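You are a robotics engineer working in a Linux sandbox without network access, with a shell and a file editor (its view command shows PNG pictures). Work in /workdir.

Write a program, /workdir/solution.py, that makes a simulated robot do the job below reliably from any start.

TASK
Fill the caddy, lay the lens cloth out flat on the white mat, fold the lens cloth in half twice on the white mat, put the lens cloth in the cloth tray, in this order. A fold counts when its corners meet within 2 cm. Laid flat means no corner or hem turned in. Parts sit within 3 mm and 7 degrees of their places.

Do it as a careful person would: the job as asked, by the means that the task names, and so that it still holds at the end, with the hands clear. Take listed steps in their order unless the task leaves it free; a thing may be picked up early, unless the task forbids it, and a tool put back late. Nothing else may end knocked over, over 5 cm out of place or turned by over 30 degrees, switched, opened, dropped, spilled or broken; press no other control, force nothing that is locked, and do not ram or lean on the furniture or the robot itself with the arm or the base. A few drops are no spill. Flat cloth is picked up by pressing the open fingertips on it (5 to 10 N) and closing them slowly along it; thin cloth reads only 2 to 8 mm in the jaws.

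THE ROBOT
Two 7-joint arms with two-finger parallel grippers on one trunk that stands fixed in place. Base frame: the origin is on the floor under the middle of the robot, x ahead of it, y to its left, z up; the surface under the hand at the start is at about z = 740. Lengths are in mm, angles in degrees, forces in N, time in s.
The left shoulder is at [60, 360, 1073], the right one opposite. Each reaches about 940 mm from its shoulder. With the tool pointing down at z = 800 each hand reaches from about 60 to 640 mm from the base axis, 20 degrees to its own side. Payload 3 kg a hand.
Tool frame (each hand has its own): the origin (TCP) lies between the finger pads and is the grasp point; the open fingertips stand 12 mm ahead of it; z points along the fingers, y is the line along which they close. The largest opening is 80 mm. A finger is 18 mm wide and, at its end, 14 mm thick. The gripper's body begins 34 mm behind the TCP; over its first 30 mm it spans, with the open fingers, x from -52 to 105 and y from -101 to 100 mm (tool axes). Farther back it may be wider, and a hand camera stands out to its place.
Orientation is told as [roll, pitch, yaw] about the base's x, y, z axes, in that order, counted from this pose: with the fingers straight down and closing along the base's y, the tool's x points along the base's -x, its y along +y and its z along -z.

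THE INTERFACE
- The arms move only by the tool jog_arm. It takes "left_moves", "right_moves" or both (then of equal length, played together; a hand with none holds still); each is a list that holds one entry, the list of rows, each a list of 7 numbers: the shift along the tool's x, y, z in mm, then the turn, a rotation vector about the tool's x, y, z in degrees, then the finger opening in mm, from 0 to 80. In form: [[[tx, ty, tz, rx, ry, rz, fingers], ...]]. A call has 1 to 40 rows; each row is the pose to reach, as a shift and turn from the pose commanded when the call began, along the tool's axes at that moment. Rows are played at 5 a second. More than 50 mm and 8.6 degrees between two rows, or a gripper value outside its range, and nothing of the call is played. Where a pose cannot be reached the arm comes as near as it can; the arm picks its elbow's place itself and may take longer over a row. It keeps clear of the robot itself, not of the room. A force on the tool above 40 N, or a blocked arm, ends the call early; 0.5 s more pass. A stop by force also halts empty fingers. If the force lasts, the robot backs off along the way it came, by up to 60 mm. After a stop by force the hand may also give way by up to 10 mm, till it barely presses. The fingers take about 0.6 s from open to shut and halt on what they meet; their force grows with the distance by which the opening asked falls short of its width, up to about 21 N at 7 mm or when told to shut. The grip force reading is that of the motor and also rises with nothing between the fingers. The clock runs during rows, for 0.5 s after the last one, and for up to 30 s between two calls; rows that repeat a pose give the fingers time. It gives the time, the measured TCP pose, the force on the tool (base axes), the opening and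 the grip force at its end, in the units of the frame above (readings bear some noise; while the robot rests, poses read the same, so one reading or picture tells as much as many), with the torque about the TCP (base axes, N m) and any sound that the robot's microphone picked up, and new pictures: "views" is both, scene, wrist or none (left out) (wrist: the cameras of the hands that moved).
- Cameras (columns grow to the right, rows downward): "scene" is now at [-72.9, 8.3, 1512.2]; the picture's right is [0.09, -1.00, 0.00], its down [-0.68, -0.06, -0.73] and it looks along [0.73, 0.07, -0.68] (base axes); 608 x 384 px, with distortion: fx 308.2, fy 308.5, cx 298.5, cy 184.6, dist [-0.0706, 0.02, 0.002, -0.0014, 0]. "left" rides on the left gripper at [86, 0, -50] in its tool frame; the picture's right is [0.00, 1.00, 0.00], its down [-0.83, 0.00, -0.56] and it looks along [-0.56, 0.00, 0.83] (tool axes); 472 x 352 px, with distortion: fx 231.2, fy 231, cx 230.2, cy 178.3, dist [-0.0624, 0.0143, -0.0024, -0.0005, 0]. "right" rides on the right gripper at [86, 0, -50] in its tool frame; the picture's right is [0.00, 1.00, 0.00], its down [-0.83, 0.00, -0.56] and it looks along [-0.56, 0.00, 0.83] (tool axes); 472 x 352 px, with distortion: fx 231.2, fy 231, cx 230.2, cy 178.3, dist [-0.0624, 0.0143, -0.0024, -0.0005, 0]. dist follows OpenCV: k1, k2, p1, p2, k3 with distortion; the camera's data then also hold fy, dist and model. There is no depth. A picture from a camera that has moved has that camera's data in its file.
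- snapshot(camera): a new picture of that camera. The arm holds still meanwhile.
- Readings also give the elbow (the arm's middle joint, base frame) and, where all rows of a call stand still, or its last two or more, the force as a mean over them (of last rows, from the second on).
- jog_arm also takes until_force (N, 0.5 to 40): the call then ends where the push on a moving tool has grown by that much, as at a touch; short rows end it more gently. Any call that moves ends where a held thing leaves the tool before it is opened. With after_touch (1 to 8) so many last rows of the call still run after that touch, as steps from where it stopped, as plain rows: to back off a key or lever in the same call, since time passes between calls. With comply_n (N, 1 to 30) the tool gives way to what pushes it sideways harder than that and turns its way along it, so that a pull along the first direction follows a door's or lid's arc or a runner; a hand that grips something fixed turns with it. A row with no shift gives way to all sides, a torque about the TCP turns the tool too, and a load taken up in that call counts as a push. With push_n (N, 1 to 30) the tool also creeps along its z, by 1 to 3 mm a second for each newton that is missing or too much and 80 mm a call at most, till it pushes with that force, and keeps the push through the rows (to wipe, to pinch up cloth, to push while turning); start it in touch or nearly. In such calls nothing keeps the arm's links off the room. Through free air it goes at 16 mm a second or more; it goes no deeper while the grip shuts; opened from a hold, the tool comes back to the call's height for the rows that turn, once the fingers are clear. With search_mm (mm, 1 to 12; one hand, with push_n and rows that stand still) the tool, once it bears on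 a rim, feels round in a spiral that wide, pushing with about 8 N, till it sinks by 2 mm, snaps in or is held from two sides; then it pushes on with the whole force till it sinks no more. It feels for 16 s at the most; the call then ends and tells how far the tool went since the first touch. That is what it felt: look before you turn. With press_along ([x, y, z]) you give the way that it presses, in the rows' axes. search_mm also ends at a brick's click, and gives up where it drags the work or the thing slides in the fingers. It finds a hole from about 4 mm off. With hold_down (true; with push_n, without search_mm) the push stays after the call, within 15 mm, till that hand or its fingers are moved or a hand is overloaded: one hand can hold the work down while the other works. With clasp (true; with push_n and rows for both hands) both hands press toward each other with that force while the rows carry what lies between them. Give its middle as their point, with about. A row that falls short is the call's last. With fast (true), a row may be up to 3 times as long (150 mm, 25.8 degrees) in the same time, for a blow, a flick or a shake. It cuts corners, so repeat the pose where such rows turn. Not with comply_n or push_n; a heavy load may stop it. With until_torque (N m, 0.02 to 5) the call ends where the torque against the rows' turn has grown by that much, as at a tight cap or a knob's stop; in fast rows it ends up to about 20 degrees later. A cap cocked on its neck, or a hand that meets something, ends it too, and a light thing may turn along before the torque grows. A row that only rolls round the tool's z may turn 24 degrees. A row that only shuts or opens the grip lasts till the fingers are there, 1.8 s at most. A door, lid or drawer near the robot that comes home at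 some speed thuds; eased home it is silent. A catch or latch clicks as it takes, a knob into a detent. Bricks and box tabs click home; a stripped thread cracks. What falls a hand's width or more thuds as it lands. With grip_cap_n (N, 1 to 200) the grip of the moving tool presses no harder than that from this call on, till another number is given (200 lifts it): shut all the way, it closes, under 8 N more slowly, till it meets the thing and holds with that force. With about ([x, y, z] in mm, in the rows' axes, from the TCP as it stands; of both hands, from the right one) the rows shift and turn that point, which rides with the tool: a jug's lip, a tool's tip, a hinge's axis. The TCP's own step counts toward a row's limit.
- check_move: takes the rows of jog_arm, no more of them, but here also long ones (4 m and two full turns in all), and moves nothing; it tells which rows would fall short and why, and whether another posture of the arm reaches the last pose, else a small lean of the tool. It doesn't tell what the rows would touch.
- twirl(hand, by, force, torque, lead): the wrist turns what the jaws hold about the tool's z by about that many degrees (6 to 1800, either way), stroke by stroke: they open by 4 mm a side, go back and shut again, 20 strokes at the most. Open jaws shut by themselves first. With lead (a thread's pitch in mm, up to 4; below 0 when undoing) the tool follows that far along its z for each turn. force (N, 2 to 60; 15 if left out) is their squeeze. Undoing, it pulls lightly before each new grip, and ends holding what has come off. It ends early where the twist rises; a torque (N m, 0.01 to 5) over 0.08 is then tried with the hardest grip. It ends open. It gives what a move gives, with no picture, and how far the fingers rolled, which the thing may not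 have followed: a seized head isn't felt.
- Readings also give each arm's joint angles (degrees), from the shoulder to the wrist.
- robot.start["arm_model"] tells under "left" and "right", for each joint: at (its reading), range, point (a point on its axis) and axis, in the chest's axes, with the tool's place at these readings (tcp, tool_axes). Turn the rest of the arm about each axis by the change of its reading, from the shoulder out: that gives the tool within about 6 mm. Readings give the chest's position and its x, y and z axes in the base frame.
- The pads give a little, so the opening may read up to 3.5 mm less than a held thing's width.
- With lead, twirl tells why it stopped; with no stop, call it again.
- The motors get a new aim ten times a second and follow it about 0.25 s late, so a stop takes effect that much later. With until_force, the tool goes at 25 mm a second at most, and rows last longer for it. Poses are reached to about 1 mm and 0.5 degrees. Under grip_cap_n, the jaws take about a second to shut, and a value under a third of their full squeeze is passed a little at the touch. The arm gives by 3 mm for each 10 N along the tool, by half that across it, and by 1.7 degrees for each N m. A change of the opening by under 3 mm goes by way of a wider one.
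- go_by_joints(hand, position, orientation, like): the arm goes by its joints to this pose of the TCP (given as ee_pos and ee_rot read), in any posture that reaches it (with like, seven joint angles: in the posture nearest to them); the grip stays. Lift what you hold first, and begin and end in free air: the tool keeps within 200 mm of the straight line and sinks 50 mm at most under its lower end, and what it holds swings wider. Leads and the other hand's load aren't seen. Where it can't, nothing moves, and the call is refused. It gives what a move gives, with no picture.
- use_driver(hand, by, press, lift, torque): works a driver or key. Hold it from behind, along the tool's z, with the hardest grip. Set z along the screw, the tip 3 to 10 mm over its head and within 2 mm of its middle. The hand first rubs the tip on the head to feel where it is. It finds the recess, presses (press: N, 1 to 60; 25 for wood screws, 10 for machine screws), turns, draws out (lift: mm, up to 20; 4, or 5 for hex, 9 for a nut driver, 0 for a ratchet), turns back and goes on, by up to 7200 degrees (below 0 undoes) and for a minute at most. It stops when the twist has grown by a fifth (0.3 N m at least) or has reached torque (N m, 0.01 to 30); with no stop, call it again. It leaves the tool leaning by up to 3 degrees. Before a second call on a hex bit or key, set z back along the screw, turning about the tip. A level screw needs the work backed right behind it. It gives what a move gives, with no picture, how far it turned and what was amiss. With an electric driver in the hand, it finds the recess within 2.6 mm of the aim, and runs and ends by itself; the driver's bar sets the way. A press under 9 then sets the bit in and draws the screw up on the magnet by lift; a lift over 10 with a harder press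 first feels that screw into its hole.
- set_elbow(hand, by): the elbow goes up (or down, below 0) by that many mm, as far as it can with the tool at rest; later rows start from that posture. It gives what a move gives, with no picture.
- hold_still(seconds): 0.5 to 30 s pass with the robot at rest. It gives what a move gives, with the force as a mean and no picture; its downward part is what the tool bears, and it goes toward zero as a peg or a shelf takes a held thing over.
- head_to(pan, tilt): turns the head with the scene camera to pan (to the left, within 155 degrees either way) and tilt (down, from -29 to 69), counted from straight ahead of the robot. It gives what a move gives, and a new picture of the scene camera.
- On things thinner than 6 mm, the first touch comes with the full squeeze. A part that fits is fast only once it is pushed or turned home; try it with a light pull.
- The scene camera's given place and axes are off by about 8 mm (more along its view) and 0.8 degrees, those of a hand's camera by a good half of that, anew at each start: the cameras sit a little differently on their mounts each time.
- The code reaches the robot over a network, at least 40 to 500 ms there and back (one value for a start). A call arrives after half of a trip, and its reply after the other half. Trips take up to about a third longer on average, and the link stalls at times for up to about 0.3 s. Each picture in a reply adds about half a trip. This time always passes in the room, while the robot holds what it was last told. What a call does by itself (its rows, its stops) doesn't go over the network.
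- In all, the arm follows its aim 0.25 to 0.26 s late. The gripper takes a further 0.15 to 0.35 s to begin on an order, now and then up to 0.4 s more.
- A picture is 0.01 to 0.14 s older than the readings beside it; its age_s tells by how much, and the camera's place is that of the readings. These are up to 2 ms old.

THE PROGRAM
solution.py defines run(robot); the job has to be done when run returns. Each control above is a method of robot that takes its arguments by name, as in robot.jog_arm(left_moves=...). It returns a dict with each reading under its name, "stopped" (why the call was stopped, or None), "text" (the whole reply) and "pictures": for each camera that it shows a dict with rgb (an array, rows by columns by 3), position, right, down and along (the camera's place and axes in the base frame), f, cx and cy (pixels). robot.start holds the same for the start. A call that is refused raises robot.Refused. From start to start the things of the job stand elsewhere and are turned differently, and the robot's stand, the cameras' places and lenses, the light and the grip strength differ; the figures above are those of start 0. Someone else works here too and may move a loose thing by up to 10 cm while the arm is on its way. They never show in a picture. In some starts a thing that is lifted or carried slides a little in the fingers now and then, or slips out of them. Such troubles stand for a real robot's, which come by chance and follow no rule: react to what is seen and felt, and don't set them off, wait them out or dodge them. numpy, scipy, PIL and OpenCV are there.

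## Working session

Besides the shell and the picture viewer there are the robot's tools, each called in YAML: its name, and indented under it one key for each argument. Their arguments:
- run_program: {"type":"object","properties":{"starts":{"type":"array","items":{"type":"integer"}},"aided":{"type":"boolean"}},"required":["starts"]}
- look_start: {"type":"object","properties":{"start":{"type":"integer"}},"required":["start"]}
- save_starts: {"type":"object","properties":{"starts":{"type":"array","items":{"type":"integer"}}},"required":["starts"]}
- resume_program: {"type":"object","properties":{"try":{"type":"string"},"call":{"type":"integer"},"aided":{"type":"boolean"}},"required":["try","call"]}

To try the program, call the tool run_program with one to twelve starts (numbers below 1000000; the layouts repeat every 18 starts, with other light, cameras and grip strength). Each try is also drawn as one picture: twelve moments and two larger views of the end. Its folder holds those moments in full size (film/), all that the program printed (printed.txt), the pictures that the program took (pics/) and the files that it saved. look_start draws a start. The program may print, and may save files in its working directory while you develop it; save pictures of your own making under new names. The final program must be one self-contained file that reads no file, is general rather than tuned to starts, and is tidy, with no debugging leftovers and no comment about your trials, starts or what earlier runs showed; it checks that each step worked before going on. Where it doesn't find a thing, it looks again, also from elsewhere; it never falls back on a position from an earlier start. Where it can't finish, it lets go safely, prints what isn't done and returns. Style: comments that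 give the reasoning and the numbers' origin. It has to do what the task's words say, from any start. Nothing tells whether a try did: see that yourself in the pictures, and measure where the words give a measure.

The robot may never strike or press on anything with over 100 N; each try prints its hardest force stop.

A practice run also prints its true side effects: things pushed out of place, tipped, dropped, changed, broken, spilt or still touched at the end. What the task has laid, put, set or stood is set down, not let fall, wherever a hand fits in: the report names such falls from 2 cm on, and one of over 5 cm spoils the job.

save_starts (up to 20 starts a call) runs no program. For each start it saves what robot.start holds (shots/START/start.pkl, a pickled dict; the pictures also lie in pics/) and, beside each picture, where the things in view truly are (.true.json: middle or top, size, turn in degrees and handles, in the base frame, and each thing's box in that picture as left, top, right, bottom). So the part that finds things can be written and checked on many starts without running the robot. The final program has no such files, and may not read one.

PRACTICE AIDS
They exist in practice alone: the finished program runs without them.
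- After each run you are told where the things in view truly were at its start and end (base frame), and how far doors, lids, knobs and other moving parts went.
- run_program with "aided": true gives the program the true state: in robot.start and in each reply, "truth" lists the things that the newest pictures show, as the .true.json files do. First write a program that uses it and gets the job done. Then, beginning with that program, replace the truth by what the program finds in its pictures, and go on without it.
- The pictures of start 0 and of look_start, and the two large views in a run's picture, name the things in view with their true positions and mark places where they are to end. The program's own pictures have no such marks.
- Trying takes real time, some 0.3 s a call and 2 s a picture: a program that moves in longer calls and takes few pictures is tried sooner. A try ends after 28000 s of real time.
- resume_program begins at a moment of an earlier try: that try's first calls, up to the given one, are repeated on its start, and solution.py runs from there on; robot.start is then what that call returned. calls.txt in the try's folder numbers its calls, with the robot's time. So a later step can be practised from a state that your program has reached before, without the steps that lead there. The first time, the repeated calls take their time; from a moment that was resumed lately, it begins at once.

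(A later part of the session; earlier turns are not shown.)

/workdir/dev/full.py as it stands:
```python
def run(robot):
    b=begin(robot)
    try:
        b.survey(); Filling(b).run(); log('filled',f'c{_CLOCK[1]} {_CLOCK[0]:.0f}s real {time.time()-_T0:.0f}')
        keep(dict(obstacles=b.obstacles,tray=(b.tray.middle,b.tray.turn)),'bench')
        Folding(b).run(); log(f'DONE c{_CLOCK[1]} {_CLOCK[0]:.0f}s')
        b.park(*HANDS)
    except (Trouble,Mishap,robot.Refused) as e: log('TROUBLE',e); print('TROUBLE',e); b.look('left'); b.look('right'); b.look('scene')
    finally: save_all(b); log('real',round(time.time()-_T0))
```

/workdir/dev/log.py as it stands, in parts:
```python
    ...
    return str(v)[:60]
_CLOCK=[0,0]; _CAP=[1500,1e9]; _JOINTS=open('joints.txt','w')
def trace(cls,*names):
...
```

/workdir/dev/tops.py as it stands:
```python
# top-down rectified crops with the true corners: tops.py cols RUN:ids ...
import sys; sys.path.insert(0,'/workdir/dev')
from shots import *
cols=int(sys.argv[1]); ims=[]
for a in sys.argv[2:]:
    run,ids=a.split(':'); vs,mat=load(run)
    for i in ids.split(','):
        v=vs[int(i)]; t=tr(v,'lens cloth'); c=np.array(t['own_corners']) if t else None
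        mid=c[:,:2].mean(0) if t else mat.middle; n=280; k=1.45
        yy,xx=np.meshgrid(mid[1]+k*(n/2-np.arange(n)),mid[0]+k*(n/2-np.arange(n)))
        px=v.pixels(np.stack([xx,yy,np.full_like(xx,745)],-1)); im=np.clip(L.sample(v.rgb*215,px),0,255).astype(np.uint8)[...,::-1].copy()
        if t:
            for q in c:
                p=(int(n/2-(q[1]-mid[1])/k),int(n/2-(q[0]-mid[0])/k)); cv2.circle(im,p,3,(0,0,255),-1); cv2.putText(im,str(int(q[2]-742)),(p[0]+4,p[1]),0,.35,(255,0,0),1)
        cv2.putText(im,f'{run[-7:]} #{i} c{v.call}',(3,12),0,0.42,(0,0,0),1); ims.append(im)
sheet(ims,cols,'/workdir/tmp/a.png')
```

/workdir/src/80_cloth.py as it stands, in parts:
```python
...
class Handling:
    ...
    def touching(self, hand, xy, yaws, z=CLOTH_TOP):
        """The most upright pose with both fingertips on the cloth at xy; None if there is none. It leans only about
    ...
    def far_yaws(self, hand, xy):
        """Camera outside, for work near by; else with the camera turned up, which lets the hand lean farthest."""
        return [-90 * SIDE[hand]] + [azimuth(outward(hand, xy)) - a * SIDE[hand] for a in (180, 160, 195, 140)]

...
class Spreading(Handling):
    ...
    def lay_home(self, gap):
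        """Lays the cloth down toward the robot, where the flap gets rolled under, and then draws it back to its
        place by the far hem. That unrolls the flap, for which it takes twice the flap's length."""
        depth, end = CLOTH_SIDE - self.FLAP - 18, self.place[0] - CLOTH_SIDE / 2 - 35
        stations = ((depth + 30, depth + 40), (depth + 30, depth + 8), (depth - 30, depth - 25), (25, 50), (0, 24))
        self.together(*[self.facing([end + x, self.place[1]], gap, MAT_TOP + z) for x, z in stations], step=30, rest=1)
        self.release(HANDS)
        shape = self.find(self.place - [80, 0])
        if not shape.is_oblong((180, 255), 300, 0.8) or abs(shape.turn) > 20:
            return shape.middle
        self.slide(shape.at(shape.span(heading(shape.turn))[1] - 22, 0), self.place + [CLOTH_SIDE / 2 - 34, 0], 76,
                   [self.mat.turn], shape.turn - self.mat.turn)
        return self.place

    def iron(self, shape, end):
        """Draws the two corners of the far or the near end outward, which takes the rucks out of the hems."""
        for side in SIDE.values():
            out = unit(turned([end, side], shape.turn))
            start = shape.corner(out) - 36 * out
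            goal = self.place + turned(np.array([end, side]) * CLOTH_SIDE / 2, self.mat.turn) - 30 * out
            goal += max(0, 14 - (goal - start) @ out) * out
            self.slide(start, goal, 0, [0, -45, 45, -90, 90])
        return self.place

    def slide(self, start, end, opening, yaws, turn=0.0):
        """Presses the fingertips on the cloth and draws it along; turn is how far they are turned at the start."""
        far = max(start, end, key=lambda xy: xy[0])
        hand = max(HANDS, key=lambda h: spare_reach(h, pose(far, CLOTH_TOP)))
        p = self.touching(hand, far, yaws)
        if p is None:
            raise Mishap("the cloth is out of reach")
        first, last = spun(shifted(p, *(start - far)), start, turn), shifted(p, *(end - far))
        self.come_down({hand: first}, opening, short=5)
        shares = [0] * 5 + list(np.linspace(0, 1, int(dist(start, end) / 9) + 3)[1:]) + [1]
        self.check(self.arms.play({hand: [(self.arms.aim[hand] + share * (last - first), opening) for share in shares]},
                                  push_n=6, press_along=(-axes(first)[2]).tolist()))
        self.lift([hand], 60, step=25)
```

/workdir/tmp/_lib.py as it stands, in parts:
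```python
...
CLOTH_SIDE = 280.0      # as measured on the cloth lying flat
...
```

```bash
cd /workdir; sed -n 261,500p src/60_caddy.py; grep -n "def fit_part" -A32 src/40_parts.py; grep -n "def fit_leaning" -A22 src/40_parts.py; grep -n "def nudged" -A16 src/40_parts.py
```

```text
                plain = 0.3 * room - 0.15 * abs(lean) - 0.1 * across
                plans.append((put_worth + take_worth + plain, take, put, width + room, width))
        _, take, self.put, opening, self.width = max(plans, key=lambda p: p[0])
        return take, opening

    def route(self, part, take, put):
        """The way for carrying: as low as clears all things, round them if need be, so that little can come of a
        slip. It leaves 17 under the foot, since a part may slide that far down in the fingers."""
        obstacles, radius = self.obstacles(part), np.linalg.norm(part.points[:, :2], axis=1).max()
        detours = [(0, 0)] + list(itertools.product((-70, -130), (0, -70, 70)))
        for foot, detour in itertools.product(np.arange(Caddy.RIM + 18, self.CLEAR + 12, 12), detours):
            start, end = (at_height(p, foot + part.grip) for p in (take, put))
            via = shifted(end, *detour)
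            via[3:] += (start - end)[3:] * dist(via[:2], end[:2]) / (dist(via[:2], end[:2]) + dist(via[:2], start[:2]))
            way = np.concatenate([np.linspace(start, via, 16), np.linspace(via, end, 8)])
            tall = obstacles[obstacles[:, 2] > foot - 17, :2]
            gaps = np.array([(hand_gap(p, self.width, obstacles),
                              np.linalg.norm(tall - p[:2], axis=1).min(initial=99) - radius) for p in way])
            if np.all(gaps.min(0) >= np.minimum(10, gaps[[0, -1]].min(0) - 1)):
                break
        return [start, via, end]

    def free_spot(self, part, poses_at):
        """The best of the poses that poses_at gives for spots on the mat."""
        obstacles = self.obstacles(part)
        spots = self.bench.mat.middle + spread((60, 60), (60, 60)) + [-30, 40 * SIDE[self.hand]]
        return max((p for xy in spots for p in poses_at(xy)), key=lambda p: self.worth(p, 80, obstacles)
                   + min(np.linalg.norm(obstacles[:, :2] - p[:2], axis=1).min(), 130) / 10)

    # ---- doing

    def approach(self, part, plan):
        """Brings the open hand down round the part. plan gives the pose for that and the opening, from the part's
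        place as last seen. Tells whether the part is there as planned."""
        arms, hand, upright = self.arms, self.hand, part.upright
        # The part may have been moved meanwhile, so the aim is taken from straight above it.
        for attempt in range(5):
            take, opening = plan()
            if attempt and dist(arms.aim[hand][:2], take[:2]) < 15 and dist(arms.aim[hand][3:], take[3:]) < 12:
                break
            self.travel(self.above(take), opening)
            if part in self.review(self.bench.look(hand)) or part.upright != upright:
                part.place = None
                return False
        before = shifted(take, *(45 * (np.array([0, 0, 1]) if part.lying else part.axes[:, 2])))
        arms.go(hand, (self.above(before), opening), before, step=25)
        if not arms.go(hand, take, step=5, rest=3, until_force=8):
            self.let_go(part, opening)
            return False
        seen = part.place
        if upright and (self.refit(part, self.bench.look(hand), 6) < self.NEAR or dist(part.place, seen) > 5):
            self.let_go(part, opening)
            return False
        take[:2] += (part.place - seen)[:2]
        if dist(arms.measured(hand)[:2], take[:2]) > 1.5:
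            arms.trim(hand, take)
        arms.grip({hand: 0}, rows=2)
        if not self.holds():
            self.let_go(part, opening)
        return part.place is not None

    def let_go(self, part, opening):
        """Opens the hand and raises it. Where the part is now has to be seen anew."""
        self.arms.grip({self.hand: opening}, rows=2)
        here = self.arms.aim[self.hand]
        self.arms.go(self.hand, at_height(here, max(here[2], self.above(here)[2])), step=30, rest=2)
        part.place = None

    def transfer(self, index):
        """One try at taking the part to its socket. Whatever comes of it, the hand ends empty."""
        part, arms, hand = self.parts[index], self.arms, self.hand
        if not self.approach(part, lambda: self.plan(index)):
            return
        grip, take = Grip(part, self.bench.look(hand)), arms.aim[hand]
        way = self.route(part, take, self.put)
        if not part.upright:
            way.insert(0, shifted(take, *(16 * part.axes[:, 2])))
        way.append(at_height(way[-1], Caddy.RIM + 18 + part.grip))
        seated = arms.go(hand, *way, step=30, rest=3) and self.holds() and self.insert(index, grip)
        if not seated and self.holds():
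            arms.go(hand, *way[::-1], at_height(take, take[2] + 20), step=25)
            arms.go(hand, shifted(take, z=-4), step=4, until_force=3)
        self.let_go(part, self.width + 10)
        if seated and self.confirm(index, self.bench.look(hand)):
            part.place, part.axes = self.seat(index)
        if self.caddy_lost:
            self.caddy_lost = False
            self.find_caddy([], self.caddy)

    def stand_up(self, part):
        """One try at standing a fallen part on a free spot of the mat.

        The hand takes it leaning 21 degrees toward the foot and swings on by 90; in both poses the palm just clears
        the table. Where that first pose can't be had, the part is only laid down a better way round.
        """
        arms, hand, height = self.arms, self.hand, 46.0

        def plan():
            skin = (part.skin() - part.place) @ part.axes
            across = skin[abs(skin[:, 2] - height) < 9] @ part.axes.T[:, :2] @ left_of(part.axes[:2, 2])
            self.width, spot = np.ptp(across), part.place + height * part.axes[:, 2]
            opening, footward = min(self.width + 22, 80), azimuth(-part.axes[:2, 2])
            low = max(spot[2], self.ground(spot) + 16)
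            poses = [within_reach(hand, pose(spot, low, footward + turn)) for turn in (-360, -180, 0, 180)]
            poses += [pose(spot, low, footward + turn, 21 * heading(footward)) for turn in (-360, 0)]
            worths = np.array([self.worth(p, opening, self.obstacles(part)) for p in poses]) + [0, 0, 0, 0, 30, 30]
            self.standing = worths.argmax() > 3
            return poses[worths.argmax()], opening

        if not self.approach(part, plan):
            return
        take = arms.aim[hand]

        def poses_at(xy):
            out = azimuth(outward(hand, xy))
            if self.standing:
                return [pose(xy, MAT_TOP + height, yaw, -69 * heading(yaw))
                        for yaw in out - SIDE[hand] * np.array([175, 150, 125])]
            return [pose(xy, take[2] - self.ground(take) + MAT_TOP, out + turn, turned(take[4:], out + turn - take[3]))
                    for turn in SIDE[hand] * np.array([45, -135])]

        put = self.free_spot(part, poses_at)
        level = pose(put, 0, put[3], turned(take[4:], put[3] - take[3]))
        if arms.go(hand, self.above(take), self.above(level), self.above(put), shifted(put, z=18), step=30):
            arms.go(hand, shifted(put, z=-6), step=3, until_force=2.5)
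        opening = min(self.width + 22, 80)
        arms.grip({hand: opening}, rows=2)
        if self.standing:
            # Back along the fingers first, or the palm would catch the part's top.
            back = shifted(arms.aim[hand], *(-45 * axes(put)[:, 2]))
            arms.go(hand, back, self.above(back), self.above(pose(put, 0, put[3])), step=30)
        self.let_go(part, opening)

    def holds(self):
        # The pads give by up to 3.5.
        return self.width - 6 < self.arms.width(self.hand) < self.width + 4

    def insert(self, index, grip):
        """Lowers the held part into its socket. Tells whether it stands on the socket's floor.

        The sockets leave 1 mm a side, no more than the arm's own play. So the foot goes in tilted, with its low
        edge well inside the rim; the slanting edge then centres it as a chamfer would.
        """
        part, arms, hand = self.parts[index], self.arms, self.hand
        self.note = []
        for tilt, inside, press in ((13, 3.0, 0.3), (15, 4.0, 1.5), (15, 5.0, 3.0)):
            view = self.bench.look(hand)
            grip.update(view)
            hiding = part.solids(*grip.placed(view.tool))
            hiding += [s for i, p in enumerate(self.parts) if self.seated(i) for s in p.solids(p.place, p.axes)]
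            caddy = self.measure_caddy(view, self.caddy, 6, hiding)
            if caddy is None:
                self.caddy_lost = True
                return False
            self.move_caddy(caddy)
            socket, clear = lifted(self.caddy.socket(index), Caddy.RIM), arms.aim[hand]
            level = grip.plumb(clear, socket)
            if not part.is_round:
                level[3] += wrap(self.caddy.turn - azimuth(grip.placed(level)[1][:, 0]), 180)
                level = grip.plumb(level, socket)
            toward, edge, dip = self.entry(part, grip, level, tilt)

            def stage(back, depth, angle):
                # The tilted flank overhangs the foot's edge; back counts from the flank at the rim's height.
                back += max(depth, 0) * np.tan(np.radians(angle))
                return shifted(tipped(level, edge, toward, angle), *(-back * toward), -depth)

            deep = Caddy.RIM - Caddy.FLOOR
            arms.go(hand, stage(inside, -10, tilt), stage(inside, -3, tilt), step=8, turn=5, rest=1)
            arms.go(hand, stage(inside, 1.5, tilt), stage(-press, 2.5, tilt), stage(-press, dip + 1.5, tilt),
                    stage(-press, dip + 3, 0), stage(0, deep + 4, 0), step=2, turn=2, until_force=7)
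            self.note.append((self.found, self.caddy.middle, toward, arms.measured(hand)[2] - level[2] + deep))
            if not self.holds():
                return False
            # After a slide in the fingers the floor comes that much earlier than reckoned, but the rim comes 15.
            if arms.measured(hand)[2] < level[2] - deep + 5:
                return True
            arms.go(hand, shifted(arms.aim[hand], z=12), clear, step=8, turn=5, rest=3)
        return False

    def entry(self, part, grip, level, tilt):
        """The way to tilt the part that leaves most room: that direction, the foot's lowest point, and how deep
        this gets before the foot's sides meet the rim. A box goes in corner first."""
        obstacles, (place, part_axes) = self.obstacles(part), grip.placed(level)
        foot = part.points[part.points[:, 2] == 0] @ part_axes.T + place
        tall = obstacles[obstacles[:, 2] > Caddy.RIM + 5]

        def room(toward):
            p = tipped(level, foot[np.argmax(foot[:, :2] @ toward)], toward, tilt)
            beside = cdist(part.skin(*grip.placed(p))[::3], tall[::3]).min() if len(tall) else 10
            # The foot may nudge the caddy a little that way, which had best be toward where it stood.
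            homeward = np.clip(toward @ (self.home - self.caddy.middle), -2, 2)
            # The part can swing between the pads, but has to follow a tilt across them.
            across = abs(toward @ axes(level)[:2, 1])
            return self.worth(p, self.width, obstacles) + min(beside, 10) + 1.5 * homeward + 8 * across

        toward = max(heading(level[3] + (np.arange(0, 360, 30) if part.is_round else np.arange(45, 360, 90))).T,
                     key=room)
        dip = np.sin(np.radians(tilt)) * np.abs(part.points[part.points[:, 2] == 0, 1]).max()
        return toward, foot[np.argmax(foot[:, :2] @ toward)], dip

    def move_caddy(self, caddy):
        """Notes the caddy's new place; what stands in it has gone along."""
        inside = [i for i in range(len(self.parts)) if self.seated(i)]
        self.caddy = caddy
        for i in inside:
            self.parts[i].place, self.parts[i].axes = self.seat(i)

    def seat(self, index):
        return lifted(self.caddy.socket(index), Caddy.FLOOR), turned(np.eye(3), self.caddy.turn).T

164:def fit_part(view, part, xy, ground, lying=False, span=12.0):
165-    """The part with its mark near xy, fitted to one picture: the match, its place and its axes."""
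166-    on_table = np.eye(6)[[0, 1, 5]]
167-    best = (0.0, None, None)
168-    for part_axes, height in stances(part, lying):
169-        place = np.array([*(xy - part.mark_height * part_axes[:2, 2]), ground + height])
170-        best = max(best, nudged([view], part, place, part_axes, on_table[:2], spread((span, 1.5), (span, 1.5)),
171-                                whole_match, place), key=lambda b: b[0])
172-    _, place, part_axes = best
173-    if place is None:
174-        return best
175-    for most, step in ((2.5, 0.5), (0.8, 0.2)):
176-        turns = (0, 1) if part.is_round and not lying else (3 * most, 3 * step)
177-        _, place, part_axes = nudged([view], part, place, part_axes, on_table, spread((most, step), (most, step), turns),
178-                                     edge_match, place + part_axes[:, 2] * part.height / 2)
179-    if lying and not part.is_round:
180-        place, part_axes = label_up(view, part, place, part_axes)
181-    return match_at(view, part, place, part_axes), place, part_axes
182-
183-
184-def fit_leaning(views, part, socket, level_axes):
185-    """The part caught askew in or on its socket, fitted to two pictures: the match, its place and its axes."""
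186-    fits = []
187-    for lean, toward in itertools.product((8, 18, 28, 38, 48), range(0, 360, 24)):
188-        part_axes = swing(-lean * heading(toward)) @ level_axes
189-        place = socket + [0, 0, 8 - (part.points @ part_axes[2]).min()]
190-        fits.append(nudged(views, part, place, part_axes, np.eye(6)[:3], spread((12, 3), (12, 3), (9, 3)),
191-                           whole_match, place))
192-    best = max(fits, key=lambda f: f[0])
193-    for size in (2.5, 2.0, 1.2, 0.6):
194-        trials = spread(*[(size, size)] * 3, *[(2 * size, size)] * 2, (0, 1) if part.is_round else (2 * size, 2 * size))
195-        best = nudged(views, part, *best[1:], np.eye(6), trials, whole_match, best[1] + best[2][:, 2] * part.height / 2)
196-    return best
184:def fit_leaning(views, part, socket, level_axes):
185-    """The part caught askew in or on its socket, fitted to two pictures: the match, its place and its axes."""
186-    fits = []
187-    for lean, toward in itertools.product((8, 18, 28, 38, 48), range(0, 360, 24)):
188-        part_axes = swing(-lean * heading(toward)) @ level_axes
189-        place = socket + [0, 0, 8 - (part.points @ part_axes[2]).min()]
190-        fits.append(nudged(views, part, place, part_axes, np.eye(6)[:3], spread((12, 3), (12, 3), (9, 3)),
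191-                           whole_match, place))
192-    best = max(fits, key=lambda f: f[0])
193-    for size in (2.5, 2.0, 1.2, 0.6):
194-        trials = spread(*[(size, size)] * 3, *[(2 * size, size)] * 2, (0, 1) if part.is_round else (2 * size, 2 * size))
195-        best = nudged(views, part, *best[1:], np.eye(6), trials, whole_match, best[1] + best[2][:, 2] * part.height / 2)
196-    return best
197-
198-
199-def label_up(view, part, place, part_axes):
200-    """The pack looks the same either way round but for its label, which lies in its upper half."""
201-    face = np.sign((view.place - place) @ part_axes[:, 1]) * part.widths[0] / 2
202-    low, high = (sample(view.mask("blue"), view.pixels(
203-        np.insert(spread((10, 2), (6, 2)) + [0, z], 1, face, 1) @ part_axes.T + place)).mean() for z in (16, 44))
204-    return (place, part_axes) if low >= high else (place + part.height * part_axes[:, 2], part_axes * [-1, 1, -1])
205-
206-
135:def nudged(views, part, place, part_axes, ways, trials, match, pivot):
136-    """Tries small moves of the part, and gives the best match in these pictures with its place and axes.
137-
138-    ways are shifts and turns about the pivot (rows of six numbers); trials tell how much of each to try.
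139-    """
140-    scores = np.zeros(len(trials))
141-    for view in views:
142-        points, pixels, normals, colours = outline(view, part, place, part_axes)
143-        if len(points) < 12:
144-            return 0.0, place, part_axes
145-        slopes = [view.pixels(points + w[:3] + np.cross(np.radians(w[3:]), points - pivot)) - view.pixels(points)
146-                  for w in ways]
147-        scores += match(view, pixels + np.tensordot(trials, slopes, 1), normals, colours) / len(views)
148-    move = trials[scores >= 0.995 * scores.max()].mean(0) @ ways
149-    turn = Rotation.from_rotvec(move[3:], degrees=True).as_matrix()
150-    return float(scores.max()), pivot + move[:3] + turn @ (place - pivot), turn @ part_axes
151-
```

```bash
cd /workdir; python3 - <<'E'
p='src/80_cloth.py'; s=open(p).read()
s=s.replace("self.place + [CLOTH_SIDE / 2 - 34, 0], 76,","self.place + [CLOTH_SIDE / 2 - 18, 0], 76,")
s=s.replace("self.slide(start, goal, 0, [0, -45, 45, -90, 90])","self.slide(start, goal, 0)")
s=s.replace("def slide(self, start, end, opening, yaws, turn=0.0):","def slide(self, start, end, opening, yaws=None, turn=0.0):")
s=s.replace("p = self.touching(hand, far, yaws)\n","p = self.touching(hand, far, yaws or [0, -45, 45, *self.far_yaws(hand, far)])\n")
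open(p,'w').write(s)
E
sed -i 's/_CAP=\[1500,1e9\]/_CAP=[2000,1e9]/' dev/log.py; dev/mk.sh dev/cl.py dev/cadlog.py dev/full.py; cat dev/brief.py
```

```text
import sys,re
for run in sys.argv[1:]:
    print('==',run); t=open(f'/workdir/runs/{run}/log.txt').read()
    if '\nfilled' in t: t=t[t.index('\nfilled'):]
    line=''
    for l in t.split('\n'):
        l=l.replace(', ',',')
        m=re.match(r'\[(\d+)s c(\d+)\] SEE shot (\d+) a(\S+) at (\S+) t(\S+) (\S+) blunt (\d+) hems (\d) ?(PART)? ?(.*)',l)
        if m:
            if line: print(line)
            tr=re.search(r'sides (\S+) max (\d+) top (\d+)',m[11])
            line=f"c{m[2]} #{m[3]} a{m[4][1:4]} {m[5]} t{m[6]} {m[7]} b{m[8]} h{m[9]}{' PART' if m[10] else ''} "+(f"s{tr[1]} z{int(tr[3])-742}" if tr else '')
        elif l.startswith('  > '): line+=' >'+{'gather':'G','hold_diagonal':'D','hold_neighbours':'N','take_hem':'H','lay_away':'A','take_corners':'C','lay_home':'L'}.get(l.split()[1],l.split()[1])
        elif 'stretch(' in l: line+=' '+l.split('-> ')[1].split('.')[0]
        elif 'MISHAP' in l: line+=' !'+re.sub(r'the |is not in |stopped in ','',l.split(': ',1)[1])[:22]
        elif l.startswith(('TROUBLE','DONE')): line+=' '+l
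    print(line)
```

run_program:
  starts: [1,3,5,8,9,10,13,15]
  aided: true

```text
start 1: the program ran to its end; ended at 819 s after 368 calls; force stops 0; side effects: clean cloth is still touched; picture: runs/078_start1/film.png
truly, at the start (base frame, mm): air blower middle [585.0, 291.0, 794.0], turned -29.0 degrees; fluid bottle middle [756.0, 276.0, 782.0], turned 165.0 degrees; swab tube middle [618.0, 166.0, 780.0], turned 29.0 degrees; dust brush middle [587.0, 12.0, 773.0], turned -112.0 degrees; tissue pack middle [678.0, 201.0, 770.0], turned -48.0 degrees; lens cloth middle [607.0, -513.0, 756.0], its own corners [[699.0, -506.0, 741.0], [651.0, -594.0, 741.0], [576.0, -590.0, 741.0], [525.0, -395.0, 738.0]], 33% lying open; white mat top [740.0, -200.0, 742.0], turned -90.0 degrees; clean tray top [943.0, -471.0, 744.0], turned -73.0 degrees; caddy middle [810.0, 115.0, 752.0], turned -90.0 degrees
truly, at the end (base frame, mm): air blower middle [809.0, 207.0, 802.0], turned -29.0 degrees; fluid bottle middle [809.0, 153.0, 790.0], turned -76.0 degrees; swab tube middle [808.0, 106.0, 788.0], turned 29.0 degrees; dust brush middle [807.0, 63.0, 781.0], turned -111.0 degrees; tissue pack middle [807.0, 20.0, 778.0], turned -2.0 degrees; lens cloth middle [728.0, -224.0, 792.0], its own corners [[672.0, -349.0, 743.0], [751.0, -282.0, 766.0], [727.0, -158.0, 746.0], [687.0, -105.0, 754.0]], 28% lying open; white mat top [740.0, -200.0, 742.0], turned -90.0 degrees; clean tray top [943.0, -471.0, 744.0], turned -73.0 degrees; cloth tray middle [943.0, -471.0, 750.0], turned -73.0 degrees; caddy middle [808.0, 115.0, 752.0], turned -90.0 degrees; leaflet middle [1080.0, 10.0, 873.0], turned -83.0 degrees
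TROUBLE dev time cap

start 3: the program ran to its end; ended at 807 s after 366 calls; force stops 0; side effects: clean cloth is still touched; picture: runs/078_start3/film.png
truly, at the start (base frame, mm): air blower middle [641.0, 382.0, 795.0], turned -2.0 degrees; fluid bottle middle [738.0, 602.0, 782.0], turned -110.0 degrees; swab tube middle [682.0, 479.0, 780.0], turned 5.0 degrees; dust brush middle [744.0, 401.0, 773.0], turned -40.0 degrees; tissue pack middle [574.0, 432.0, 770.0], turned 60.0 degrees; lens cloth middle [578.0, -101.0, 754.0], its own corners [[684.0, -131.0, 741.0], [614.0, -177.0, 740.0], [546.0, -177.0, 741.0], [555.0, -40.0, 761.0]], 33% lying open; white mat top [740.0, 200.0, 742.0], turned -90.0 degrees; clean tray top [893.0, -94.0, 744.0], turned -97.0 degrees; cloth tray middle [893.0, -94.0, 750.0], turned -97.0 degrees
truly, at the end (base frame, mm): air blower middle [809.0, 607.0, 802.0], turned -3.0 degrees; fluid bottle middle [809.0, 553.0, 790.0], turned -8.0 degrees; swab tube middle [809.0, 506.0, 788.0], turned 5.0 degrees; dust brush middle [809.0, 462.0, 781.0], turned -39.0 degrees; tissue pack middle [809.0, 420.0, 778.0], turned 1.0 degrees; lens cloth middle [650.0, 72.0, 1199.0], its own corners [[678.0, 114.0, 1173.0], [681.0, 58.0, 1144.0], [611.0, 55.0, 1071.0], [664.0, 100.0, 1199.0]], 13% lying open; white mat top [740.0, 200.0, 742.0], turned -90.0 degrees; clean tray top [893.0, -94.0, 744.0], turned -97.0 degrees
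TROUBLE dev time cap

start 5: the program ran to its end; ended at 756 s after 368 calls; force stops 0; side effects: clean cloth is still touched; picture: runs/078_start5/film.png
truly, at the start (base frame, mm): air blower middle [642.0, 668.0, 794.0], turned 35.0 degrees; fluid bottle middle [718.0, 495.0, 782.0], turned -126.0 degrees; swab tube middle [817.0, 311.0, 782.0], turned 170.0 degrees; dust brush middle [635.0, 468.0, 773.0], turned 99.0 degrees; tissue pack middle [720.0, 579.0, 770.0], turned 85.0 degrees; lens cloth middle [632.0, -142.0, 761.0], its own corners [[696.0, -126.0, 741.0], [677.0, -214.0, 749.0], [604.0, -226.0, 750.0], [635.0, -77.0, 741.0]], 21% lying open; white mat top [740.0, 200.0, 742.0], turned -90.0 degrees; clean tray top [903.0, -111.0, 744.0], turned -86.0 degrees
truly, at the end (base frame, mm): air blower middle [810.0, 607.0, 802.0], turned 34.0 degrees; fluid bottle middle [809.0, 553.0, 790.0], turned -141.0 degrees; swab tube middle [809.0, 506.0, 788.0], turned 170.0 degrees; dust brush middle [808.0, 462.0, 781.0], turned 100.0 degrees; tissue pack middle [808.0, 421.0, 778.0], turned 180.0 degrees; lens cloth middle [660.0, 49.0, 1177.0], its own corners [[655.0, 30.0, 1077.0], [654.0, 31.0, 1051.0], [631.0, -17.0, 1232.0], [620.0, 100.0, 1151.0]], 16% lying open; white mat top [740.0, 200.0, 742.0], turned -90.0 degrees; clean tray top [699.0, 401.0, 780.0], turned -97.0 degrees
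TROUBLE dev time cap

start 8: the program ran to its end; ended at 709 s after 352 calls; force stops 0; side effects: clean cloth is still touched; picture: runs/078_start8/film.png
truly, at the start (base frame, mm): air blower middle [601.0, 465.0, 794.0], turned 105.0 degrees; fluid bottle middle [686.0, 206.0, 784.0], turned 173.0 degrees; swab tube middle [743.0, 206.0, 782.0], turned -7.0 degrees; dust brush middle [746.0, 309.0, 773.0], turned -22.0 degrees; tissue pack middle [614.0, 349.0, 770.0], turned -118.0 degrees; lens cloth middle [613.0, -206.0, 763.0], its own corners [[687.0, -214.0, 741.0], [629.0, -279.0, 741.0], [556.0, -291.0, 764.0], [655.0, -108.0, 741.0]], 24% lying open; white mat top [740.0, 100.0, 742.0], turned -90.0 degrees; clean tray top [931.0, -208.0, 744.0], turned -86.0 degrees
truly, at the end (base frame, mm): air blower middle [808.0, 507.0, 802.0], turned 104.0 degrees; fluid bottle middle [808.0, 453.0, 790.0], turned -143.0 degrees; swab tube middle [808.0, 405.0, 788.0], turned -7.0 degrees; dust brush middle [807.0, 363.0, 781.0], turned -22.0 degrees; tissue pack middle [808.0, 320.0, 778.0], turned -180.0 degrees; lens cloth middle [706.0, 124.0, 766.0], its own corners [[739.0, -38.0, 792.0], [687.0, 26.0, 746.0], [668.0, 258.0, 748.0], [773.0, 230.0, 746.0]], 42% lying open; white mat top [740.0, 100.0, 742.0], turned -90.0 degrees; caddy middle [808.0, 415.0, 752.0], turned -90.0 degrees; cloth tray middle [931.0, -208.0, 750.0], turned -86.0 degrees; leaflet middle [1045.0, 179.0, 873.0], turned -72.0 degrees
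TROUBLE dev time cap

start 9: the program ran to its end; ended at 338 s after 179 calls; force stops 3, the hardest at 47 N; side effects: none; picture: runs/078_start9/film.png
truly, at the start (base frame, mm): air blower middle [686.0, 701.0, 794.0], turned -22.0 degrees; fluid bottle middle [611.0, 430.0, 782.0], turned -49.0 degrees; swab tube middle [623.0, 284.0, 782.0], turned 68.0 degrees; dust brush middle [719.0, 583.0, 773.0], turned -35.0 degrees; tissue pack middle [660.0, 514.0, 770.0], turned 3.0 degrees; lens cloth middle [603.0, -108.0, 763.0], its own corners [[679.0, -91.0, 741.0], [643.0, -170.0, 741.0], [564.0, -191.0, 792.0], [600.0, 3.0, 741.0]], 21% lying open; white mat top [740.0, 200.0, 742.0], turned -90.0 degrees; clean tray top [885.0, -116.0, 744.0], turned -92.0 degrees
truly, at the end (base frame, mm): air blower middle [809.0, 607.0, 802.0], turned -23.0 degrees; fluid bottle middle [809.0, 552.0, 790.0], turned -49.0 degrees; swab tube middle [696.0, 513.0, 753.0], turned 8.0 degrees; dust brush middle [719.0, 583.0, 773.0], turned -35.0 degrees; tissue pack middle [660.0, 513.0, 770.0], turned 3.0 degrees; lens cloth middle [603.0, -108.0, 763.0], its own corners [[679.0, -91.0, 741.0], [643.0, -170.0, 741.0], [564.0, -191.0, 792.0], [600.0, 3.0, 741.0]], 21% lying open; white mat top [740.0, 200.0, 742.0], turned -90.0 degrees; clean tray top [885.0, -116.0, 744.0], turned -92.0 degrees; caddy middle [809.0, 514.0, 752.0], turned -90.0 degrees
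TROUBLE the swab tube is not in the caddy

start 10: the program ran to its end; ended at 826 s after 372 calls; force stops 0; side effects: clean cloth is still touched; picture: runs/078_start10/film.png
truly, at the start (base frame, mm): air blower middle [677.0, 337.0, 794.0], turned 39.0 degrees; fluid bottle middle [718.0, 195.0, 784.0], turned 62.0 degrees; swab tube middle [607.0, 350.0, 780.0], turned -153.0 degrees; dust brush middle [572.0, 298.0, 773.0], turned -77.0 degrees; tissue pack middle [614.0, 490.0, 770.0], turned 123.0 degrees; lens cloth middle [613.0, -196.0, 759.0], its own corners [[692.0, -184.0, 741.0], [680.0, -259.0, 755.0], [554.0, -280.0, 741.0], [623.0, -133.0, 743.0]], 25% lying open; white mat top [740.0, 100.0, 742.0], turned -90.0 degrees; clean tray top [924.0, -215.0, 744.0], turned -79.0 degrees; caddy middle [810.0, 415.0, 752.0], turned -90.0 degrees
truly, at the end (base frame, mm): air blower middle [809.0, 507.0, 802.0], turned 39.0 degrees; lens cloth middle [606.0, 85.0, 748.0], its own corners [[648.0, 216.0, 746.0], [652.0, 218.0, 760.0], [678.0, -50.0, 747.0], [612.0, -40.0, 754.0]], 47% lying open; white mat top [740.0, 100.0, 742.0], turned -90.0 degrees; caddy middle [809.0, 414.0, 752.0], turned -90.0 degrees; cloth tray middle [924.0, -215.0, 750.0], turned -79.0 degrees
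TROUBLE dev time cap

start 13: the program ran to its end; ended at 890 s after 405 calls; force stops 0; side effects: clean cloth is still touched; picture: runs/078_start13/film.png
truly, at the start (base frame, mm): air blower middle [583.0, 677.0, 794.0], turned -127.0 degrees; fluid bottle middle [741.0, 503.0, 782.0], turned -174.0 degrees; swab tube middle [674.0, 491.0, 780.0], turned -142.0 degrees; dust brush middle [605.0, 539.0, 773.0], turned -141.0 degrees; tissue pack middle [674.0, 548.0, 770.0], turned -6.0 degrees; lens cloth middle [558.0, -72.0, 748.0], its own corners [[652.0, -91.0, 741.0], [598.0, -146.0, 740.0], [528.0, -136.0, 692.0], [517.0, 63.0, 727.0]], 30% lying open; white mat top [740.0, 250.0, 742.0], turned -90.0 degrees; clean tray top [836.0, -68.0, 744.0], turned -88.0 degrees; cloth tray middle [836.0, -68.0, 750.0], turned -88.0 degrees; caddy middle [810.0, 565.0, 752.0], turned -90.0 degrees
truly, at the end (base frame, mm): lens cloth middle [623.0, 238.0, 747.0], its own corners [[516.0, 353.0, 764.0], [568.0, 101.0, 741.0], [755.0, 107.0, 743.0], [734.0, 380.0, 754.0]], 77% lying open; white mat top [740.0, 250.0, 742.0], turned -90.0 degrees; caddy middle [808.0, 565.0, 752.0], turned -90.0 degrees; cloth tray middle [836.0, -68.0, 750.0], turned -88.0 degrees
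TROUBLE dev time cap

start 15: the program ran to its end; ended at 800 s after 339 calls; force stops 0; side effects: clean cloth is still touched; picture: runs/078_start15/film.png
truly, at the start (base frame, mm): air blower middle [630.0, 455.0, 794.0], turned 77.0 degrees; fluid bottle middle [603.0, 318.0, 782.0], turned -36.0 degrees; swab tube middle [547.0, 317.0, 780.0], turned -40.0 degrees; dust brush middle [731.0, 546.0, 773.0], turned 77.0 degrees; tissue pack middle [639.0, 193.0, 772.0], turned 1.0 degrees; lens cloth middle [619.0, -207.0, 765.0], its own corners [[698.0, -192.0, 741.0], [678.0, -273.0, 752.0], [564.0, -265.0, 741.0], [623.0, -115.0, 741.0]], 22% lying open; white mat top [740.0, 100.0, 742.0], turned -90.0 degrees; clean tray top [854.0, -208.0, 744.0], turned -87.0 degrees; caddy middle [810.0, 415.0, 752.0], turned -90.0 degrees
truly, at the end (base frame, mm): air blower middle [810.0, 507.0, 802.0], turned 78.0 degrees; fluid bottle middle [809.0, 453.0, 790.0], turned -156.0 degrees; swab tube middle [809.0, 406.0, 788.0], turned -40.0 degrees; dust brush middle [808.0, 363.0, 781.0], turned 138.0 degrees; tissue pack middle [808.0, 321.0, 778.0], turned 0.0 degrees; lens cloth middle [656.0, 2.0, 1097.0], its own corners [[649.0, -202.0, 1110.0], [677.0, 7.0, 987.0], [664.0, 210.0, 1121.0], [641.0, -7.0, 999.0]], 16% lying open; white mat top [740.0, 100.0, 742.0], turned -90.0 degrees; clean tray top [854.0, -208.0, 744.0], turned -87.0 degrees; cloth tray middle [854.0, -208.0, 750.0], turned -87.0 degrees
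TROUBLE dev time cap
```

```bash
cd /workdir; python3 dev/brief.py 078_start{1,3,5,8,10,13,15}
```

```text
== 078_start1
c88 #33 a.31 [584,-506] t-41 [236,146] b89 h0 s[206,100,75,201] z46 >G >D 378 >N 247 >A
c133 #43 a.39 [729,-216] t-2 [146,289] b73 h0 s[86,225,79,258] z35 >G >D 370 >N 244 >A
c177 #53 a.44 [718,-193] t-7 [174,286] b85 h0 s[82,227,133,249] z49 >G >D !hanging cloth's tip wa
c207 #61 a.27 [617,-88] t-31 [220,153] b87 h0 s[71,143,75,139] z49 >G >D 362 >N 209 >A
c251 #71 a.43 [710,-208] t0 [182,258] b56 h1 s[125,234,98,257] z46 >H !cloth fingers [0.0,2.2
c262 #72 a.41 [708,-208] t1 [184,257] b63 h1 s[132,223,107,257] z35 >H >L
c274 #73 a.45 [623,-218] t-1 [173,293] b84 h1 s[139,204,63,273] z29
c276 #74 a.44 [623,-218] t-1 [173,293] b84 h1 s[139,204,63,273] z29 >H >L
c288 #75 a.39 [581,-204] t33 [203,244] b143 h0 s[119,214,187,237] z37
c290 #76 a.38 [582,-204] t33 [201,242] b141 h1 s[119,214,187,237] z37 >H !cloth fingers [0.0,1.9
c300 #78 a.37 [624,-204] t4 [170,274] b105 h0 s[135,217,172,234] z32 >G !cloth fingers [79.8,0.
c308 #79 a.36 [624,-201] t8 [162,272] b96 h0 s[140,214,158,230] z32 >G !cloth fingers [79.8,0.
c316 #80 a.35 [621,-197] t12 [155,269] b88 h0 s[135,212,146,225] z31 >G >D 376 >N 250 >A
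c360 #90 a.41 [726,-229] t-6 [138,288] b37 h1 s[250,114,250,85] z33 >G TROUBLE dev time cap
== 078_start3
c86 #33 a.30 [569,-99] t38 [151,210] b64 h0 s[159,83,68,138] z47 >G >D 386 >N 248 >A
c132 #43 a.54 [719,216] t0 [176,294] b42 h1 s[97,263,50,243] z28 >H >L
c144 #44 a.54 [617,185] t0 [172,272] b26 h2 s[88,264,47,272] z18
c146 #45 a.54 [617,185] t0 [172,272] b28 h2 s[88,264,47,272] z18 >H >L
c158 #46 a.51 [603,193] t2 [156,273] b14 h2 s[36,257,51,267] z18
c160 #47 a.51 [603,193] t2 [157,273] b13 h2 s[36,257,51,267] z18 >H >L
c171 #48 a.74 [639,193] t2 [225,274] b22 h2 s[173,264,175,275] z25
c178 #49 a.74 [750,185] t0 [226,272] b14 h2 s[172,269,177,274] z10 >H >L
c190 #50 a.75 [652,185] t2 [248,270] b32 h1 s[210,271,187,258] z28
c197 #51 a.75 [716,173] t6 [247,268] b37 h2 s[199,267,152,247] z21 >iron
c209 #52 a.73 [758,183] t-2 [224,276] b28 h2 s[172,276,130,255] z17 >G >D 371 >N 236 >A
c253 #62 a.29 [725,225] t1 [140,278] b106 h1 s[262,100,119,235] z42 >H !cloth fingers [1.8,0.0
c263 #63 a.27 [725,234] t3 [137,264] b112 h1 s[247,105,134,215] z40 >G >D 382 >N 251 >A
c307 #73 a.42 [695,204] t0 [168,278] b58 h1 s[95,249,144,254] z45 >H >A
c320 #74 a.44 [715,211] t-2 [165,267] b44 h0 s[82,235,114,252] z49 >G >D !cloth fingers [2.4,0.0
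c351 #83 a.20 [683,190] t-7 [119,203] b66 h0 s[58,170,66,120] z76 >G >D TROUBLE dev time cap
== 078_start5
c89 #33 a.23 [651,-131] t11 [127,190] b58 h0 s[78,90,73,152] z66 >G >D !cloth fingers [0.0,3.6
c120 #42 a.18 [695,175] t-7 [100,202] b44 h0 s[61,150,67,172] z69 >G >D 353 >N 236 >A
c164 #52 a.33 [720,211] t-2 [126,279] b59 h0 s[256,97,251,81] z40 >G >D 349 >N !cloth fingers [0.6,1.8
c211 #62 a.18 [733,220] t-35 [124,142] b39 h0 s[77,91,63,78] z65 >G >D 401 >N !cloth is out of reach 
c258 #75 a.35 [842,-58] t-16 [141,270] b77 h0 s[98,169,206,52] z62 >G >D 357 >N 246 >A
c303 #85 a.37 [707,221] t-2 [147,279] b73 h0 s[238,111,226,107] z45 >G !hands did not get to t
c310 #86 a.38 [705,219] t-2 [148,279] b57 h0 s[235,127,232,107] z37 >G !hands did not get to t
c317 #87 a.38 [704,220] t-3 [151,279] b59 h0 s[235,127,232,108] z37 >G >D !cloth fingers [0.0,1.6
c359 #100 a.20 [732,191] t-11 [183,133] b72 h0 s[83,18,110,146] z86 >G >D TROUBLE dev time cap
== 078_start8
c87 #33 a.22 [634,-201] t-6 [123,208] b66 h0 s[110,87,77,209] z65 >G >D 312 370 >N 211 >A
c148 #49 a.40 [711,104] t3 [193,259] b55 h0 s[100,233,136,257] z45 >G >D !cloth fingers [1.9,0.0
c179 #58 a.24 [746,78] t14 [163,173] b69 h0 s[58,97,121,176] z56 >G >D 283 374 >N 258 >A
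c236 #72 a.34 [715,110] t0 [112,278] b34 h2 s[74,258,92,257] z44 >H >L
c248 #73 a.53 [586,73] t-13 [208,272] b90 h1 s[162,222,97,262] z35
c250 #74 a.53 [585,73] t-13 [212,271] b91 h0 s[162,222,97,262] z35 >G >D !cloth fingers [1.0,1.5
c292 #87 a.18 [712,95] t-34 [126,152] b55 h0 s[96,66,122,117] z52 >G >D 221 359 >N 240 >A TROUBLE dev time cap
== 078_start10
c88 #33 a.23 [606,-213] t-40 [190,166] b91 h0 s[85,77,128,162] z49 >G >D 375 >N 255 >A
c133 #43 a.49 [718,127] t0 [166,276] b42 h2 s[249,74,258,120] z42 >H >L
c147 #44 a.52 [611,83] t7 [193,271] b51 h2 s[266,127,272,30] z31
c149 #45 a.50 [610,83] t8 [195,271] b54 h2 s[266,127,272,30] z31 >H >L
c161 #46 a.52 [612,82] t-11 [202,282] b52 h2 s[247,57,271,146] z27
c163 #47 a.52 [612,82] t-11 [202,281] b53 h2 s[247,57,271,146] z27 >H >L
c175 #48 a.73 [636,73] t-12 [257,273] b56 h3 s[271,132,272,244] z19
c182 #49 a.74 [733,77] t0 [260,272] b62 h3 s[270,130,271,245] z22 >H >L
c193 #50 a.72 [628,92] t18 [271,272] b103 h2 s[265,236,267,151] z32
c195 #51 a.73 [629,92] t18 [272,271] b92 h2 s[265,236,267,151] z32 >G >D 379 >N 211 >A
c240 #61 a.35 [708,121] t-8 [142,271] b53 h2 s[249,80,261,141] z43 >H >L
c252 #62 a.48 [611,88] t13 [224,252] b78 h0 s[215,198,269,21] z30
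c254 #63 a.48 [612,88] t13 [223,252] b79 h0 s[215,198,269,21] z30 >G >D !cloth fingers [1.8,0.1
c296 #76 a.20 [717,52] t-2 [144,159] b71 h0 s[20,116,81,117] z59 >G >D 375 >N 256 >A
c341 #86 a.55 [721,107] t-1 [172,287] b27 h2 s[259,89,261,81] z23 >H !cloth fingers [2.1,0.0
c351 #87 a.53 [726,108] t-1 [166,285] b26 h1 s[258,102,260,95] z21 >H >L
c362 #88 a.51 [618,83] t3 [159,275] b13 h2 s[260,30,273,69] z26
c364 #89 a.51 [618,83] t3 [159,275] b13 h2 s[260,30,273,69] z26 >H TROUBLE dev time cap
== 078_start13
c87 #33 a.28 [548,-60] t-45 [220,159] b104 h0 s[205,77,85,202] z50 >G >D 376 >N 224 >A
c131 #43 a.54 [722,265] t-3 [180,296] b45 h1 s[230,78,239,80] z27 >H >L
c144 #44 a.52 [622,224] t-0 [172,274] b35 h2 s[269,72,269,54] z21
c146 #45 a.52 [622,224] t-0 [172,274] b35 h2 s[269,72,269,54] z21 >H >L
c157 #46 a.52 [616,227] t-3 [160,273] b15 h2 s[270,42,268,65] z19
c159 #47 a.52 [616,228] t-4 [161,272] b14 h2 s[270,42,268,65] z19 >H >L
c170 #48 a.76 [651,231] t-1 [238,275] b22 h2 s[273,170,261,202] z15
c177 #49 a.73 [739,228] t-3 [239,271] b30 h2 s[270,155,266,204] z17 >H !cloth fingers [0.0,1.8
c187 #50 a.72 [744,228] t-3 [224,271] b24 h2 s[271,159,268,185] z16 >G >D 351 >N 226 >A
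c232 #60 a.42 [719,257] t7 [184,253] b65 h1 s[241,103,200,127] z40 >G >D 380 >N 232 >A
c277 #70 a.33 [701,263] t6 [151,245] b80 h0 s[209,62,210,128] z43 >G >D 365 >N 246 >A
c321 #80 a.45 [706,256] t4 [154,285] b33 h2 s[99,262,72,258] z44 >H >L
c333 #81 a.54 [617,225] t6 [189,267] b40 h2 s[80,270,116,266] z33
c340 #82 a.83 [732,227] t1 [272,274] b31 h3 s[249,260,251,269] z18 >H >L
c351 #83 a.69 [633,224] t-4 [208,277] b18 h2 s[148,271,163,270] z19
c358 #84 a.88 [727,232] t0 [276,270] b22 h4 s[259,259,263,271] z17 >iron
c370 #85 a.90 [733,236] t-0 [278,276] b20 h4 s[272,260,267,273] z20 >iron
c382 #86 a.90 [715,238] t0 [280,274] b20 h4 s[268,259,270,271] z17 >iron
c394 #87 a.89 [740,229] t-2 [275,277] b17 h4 s[261,258,270,273] z12 >H >L TROUBLE dev time cap
== 078_start15
c88 #33 a.20 [644,-193] t-1 [139,194] b105 h0 s[107,84,114,161] z78 >G >D 368 >N 236 >A
c133 #43 a.41 [732,133] t-5 [197,249] b81 h1 s[175,221,24,204] z49 >H >A
c146 #44 a.43 [717,109] t-5 [170,271] b67 h0 s[150,234,44,222] z48 >G >D 389 >N 248 >A
c191 #54 a.41 [725,117] t9 [166,275] b63 h0 s[106,256,81,200] z49 >G >D !cloth fingers [2.1,0.0
c222 #63 a.20 [701,68] t-43 [137,176] b71 h0 s[123,84,52,90] z67 >G >D 366 >N 244 >A
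c266 #73 a.36 [721,132] t-10 [167,278] b79 h0 s[132,239,99,247] z44 >G >D 372 >N 231 >A
c310 #83 a.50 [690,113] t-7 [192,276] b108 h0 s[183,242,73,251] z36 >G >D TROUBLE dev time cap
```

```bash
cd /workdir; python3 dev/tops.py 5 078_start1:43,53,71,73,90 078_start3:43,44,46,48,49 078_start10:43,44,61,86,88 078_start15:43,54,73,83 078_start13:43
```

```text
(no output)
```

View /workdir/tmp/a.png

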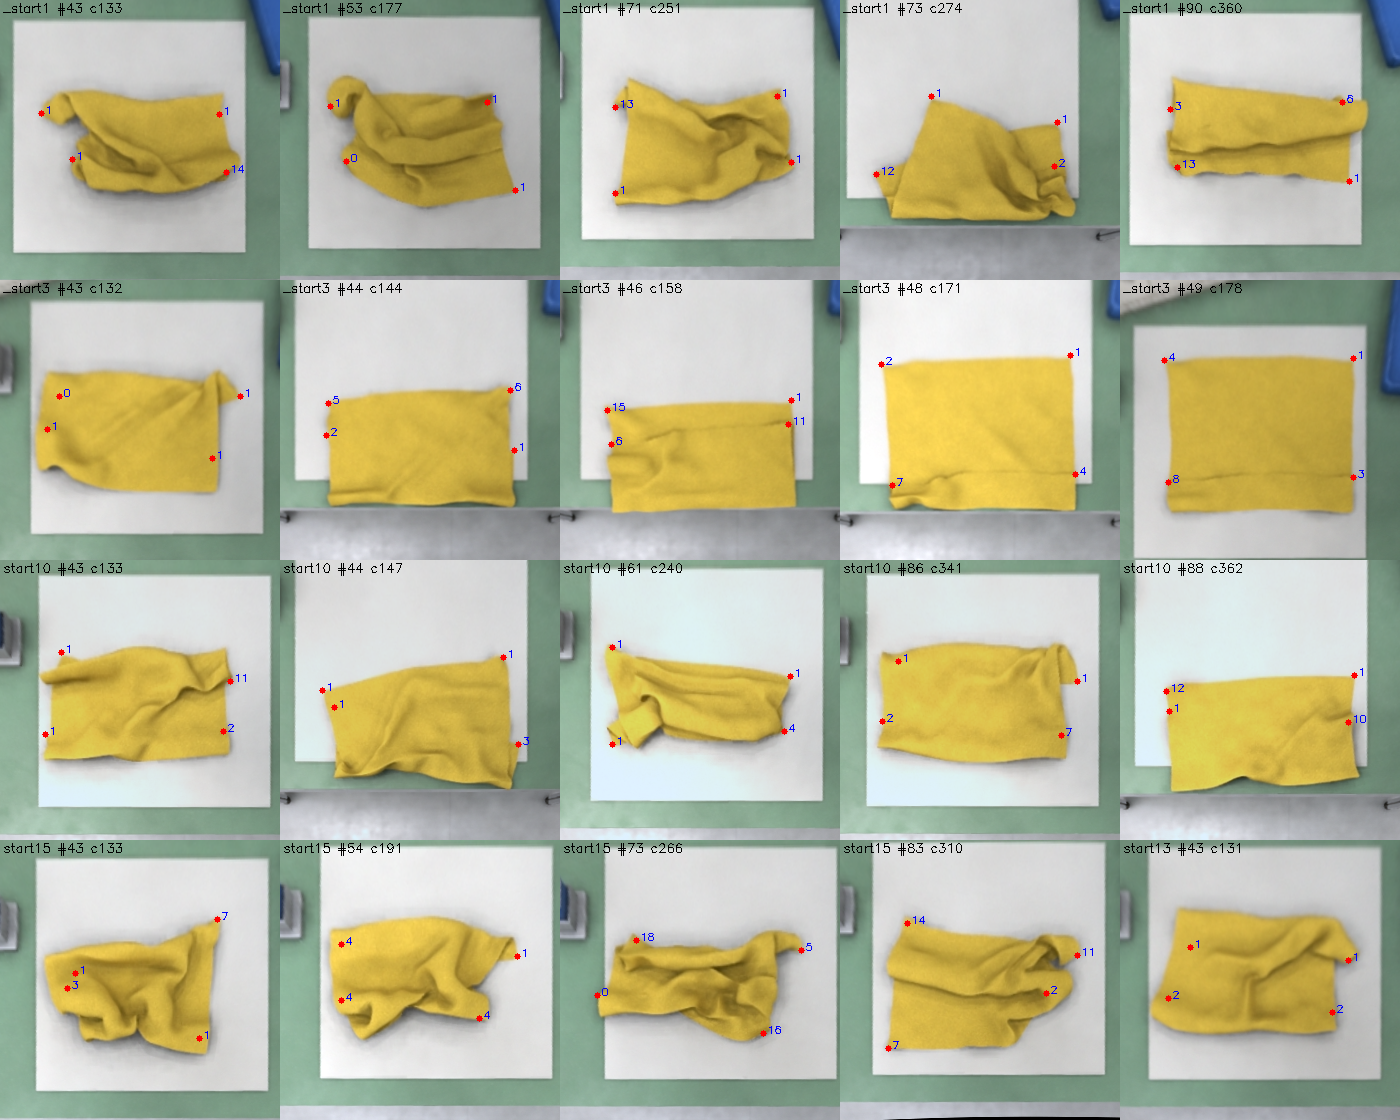

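```bash
cd /workdir; python3 dev/tops.py 4 078_start13:81,82,83,84,85,86,87 077_start16:3; python3 - <<'E'
import cv2
a=cv2.imread('/workdir/tmp/a.png').astype(float); g=a[...,1]
cv2.imwrite('/workdir/tmp/a.png',((a-[40,110,130])*2.2).clip(0,255))
E
```

```text
[ WARN:0@0.028] global loadsave.cpp:1063 imwrite_ Unsupported depth image for selected encoder is fallbacked to CV_8U.
```

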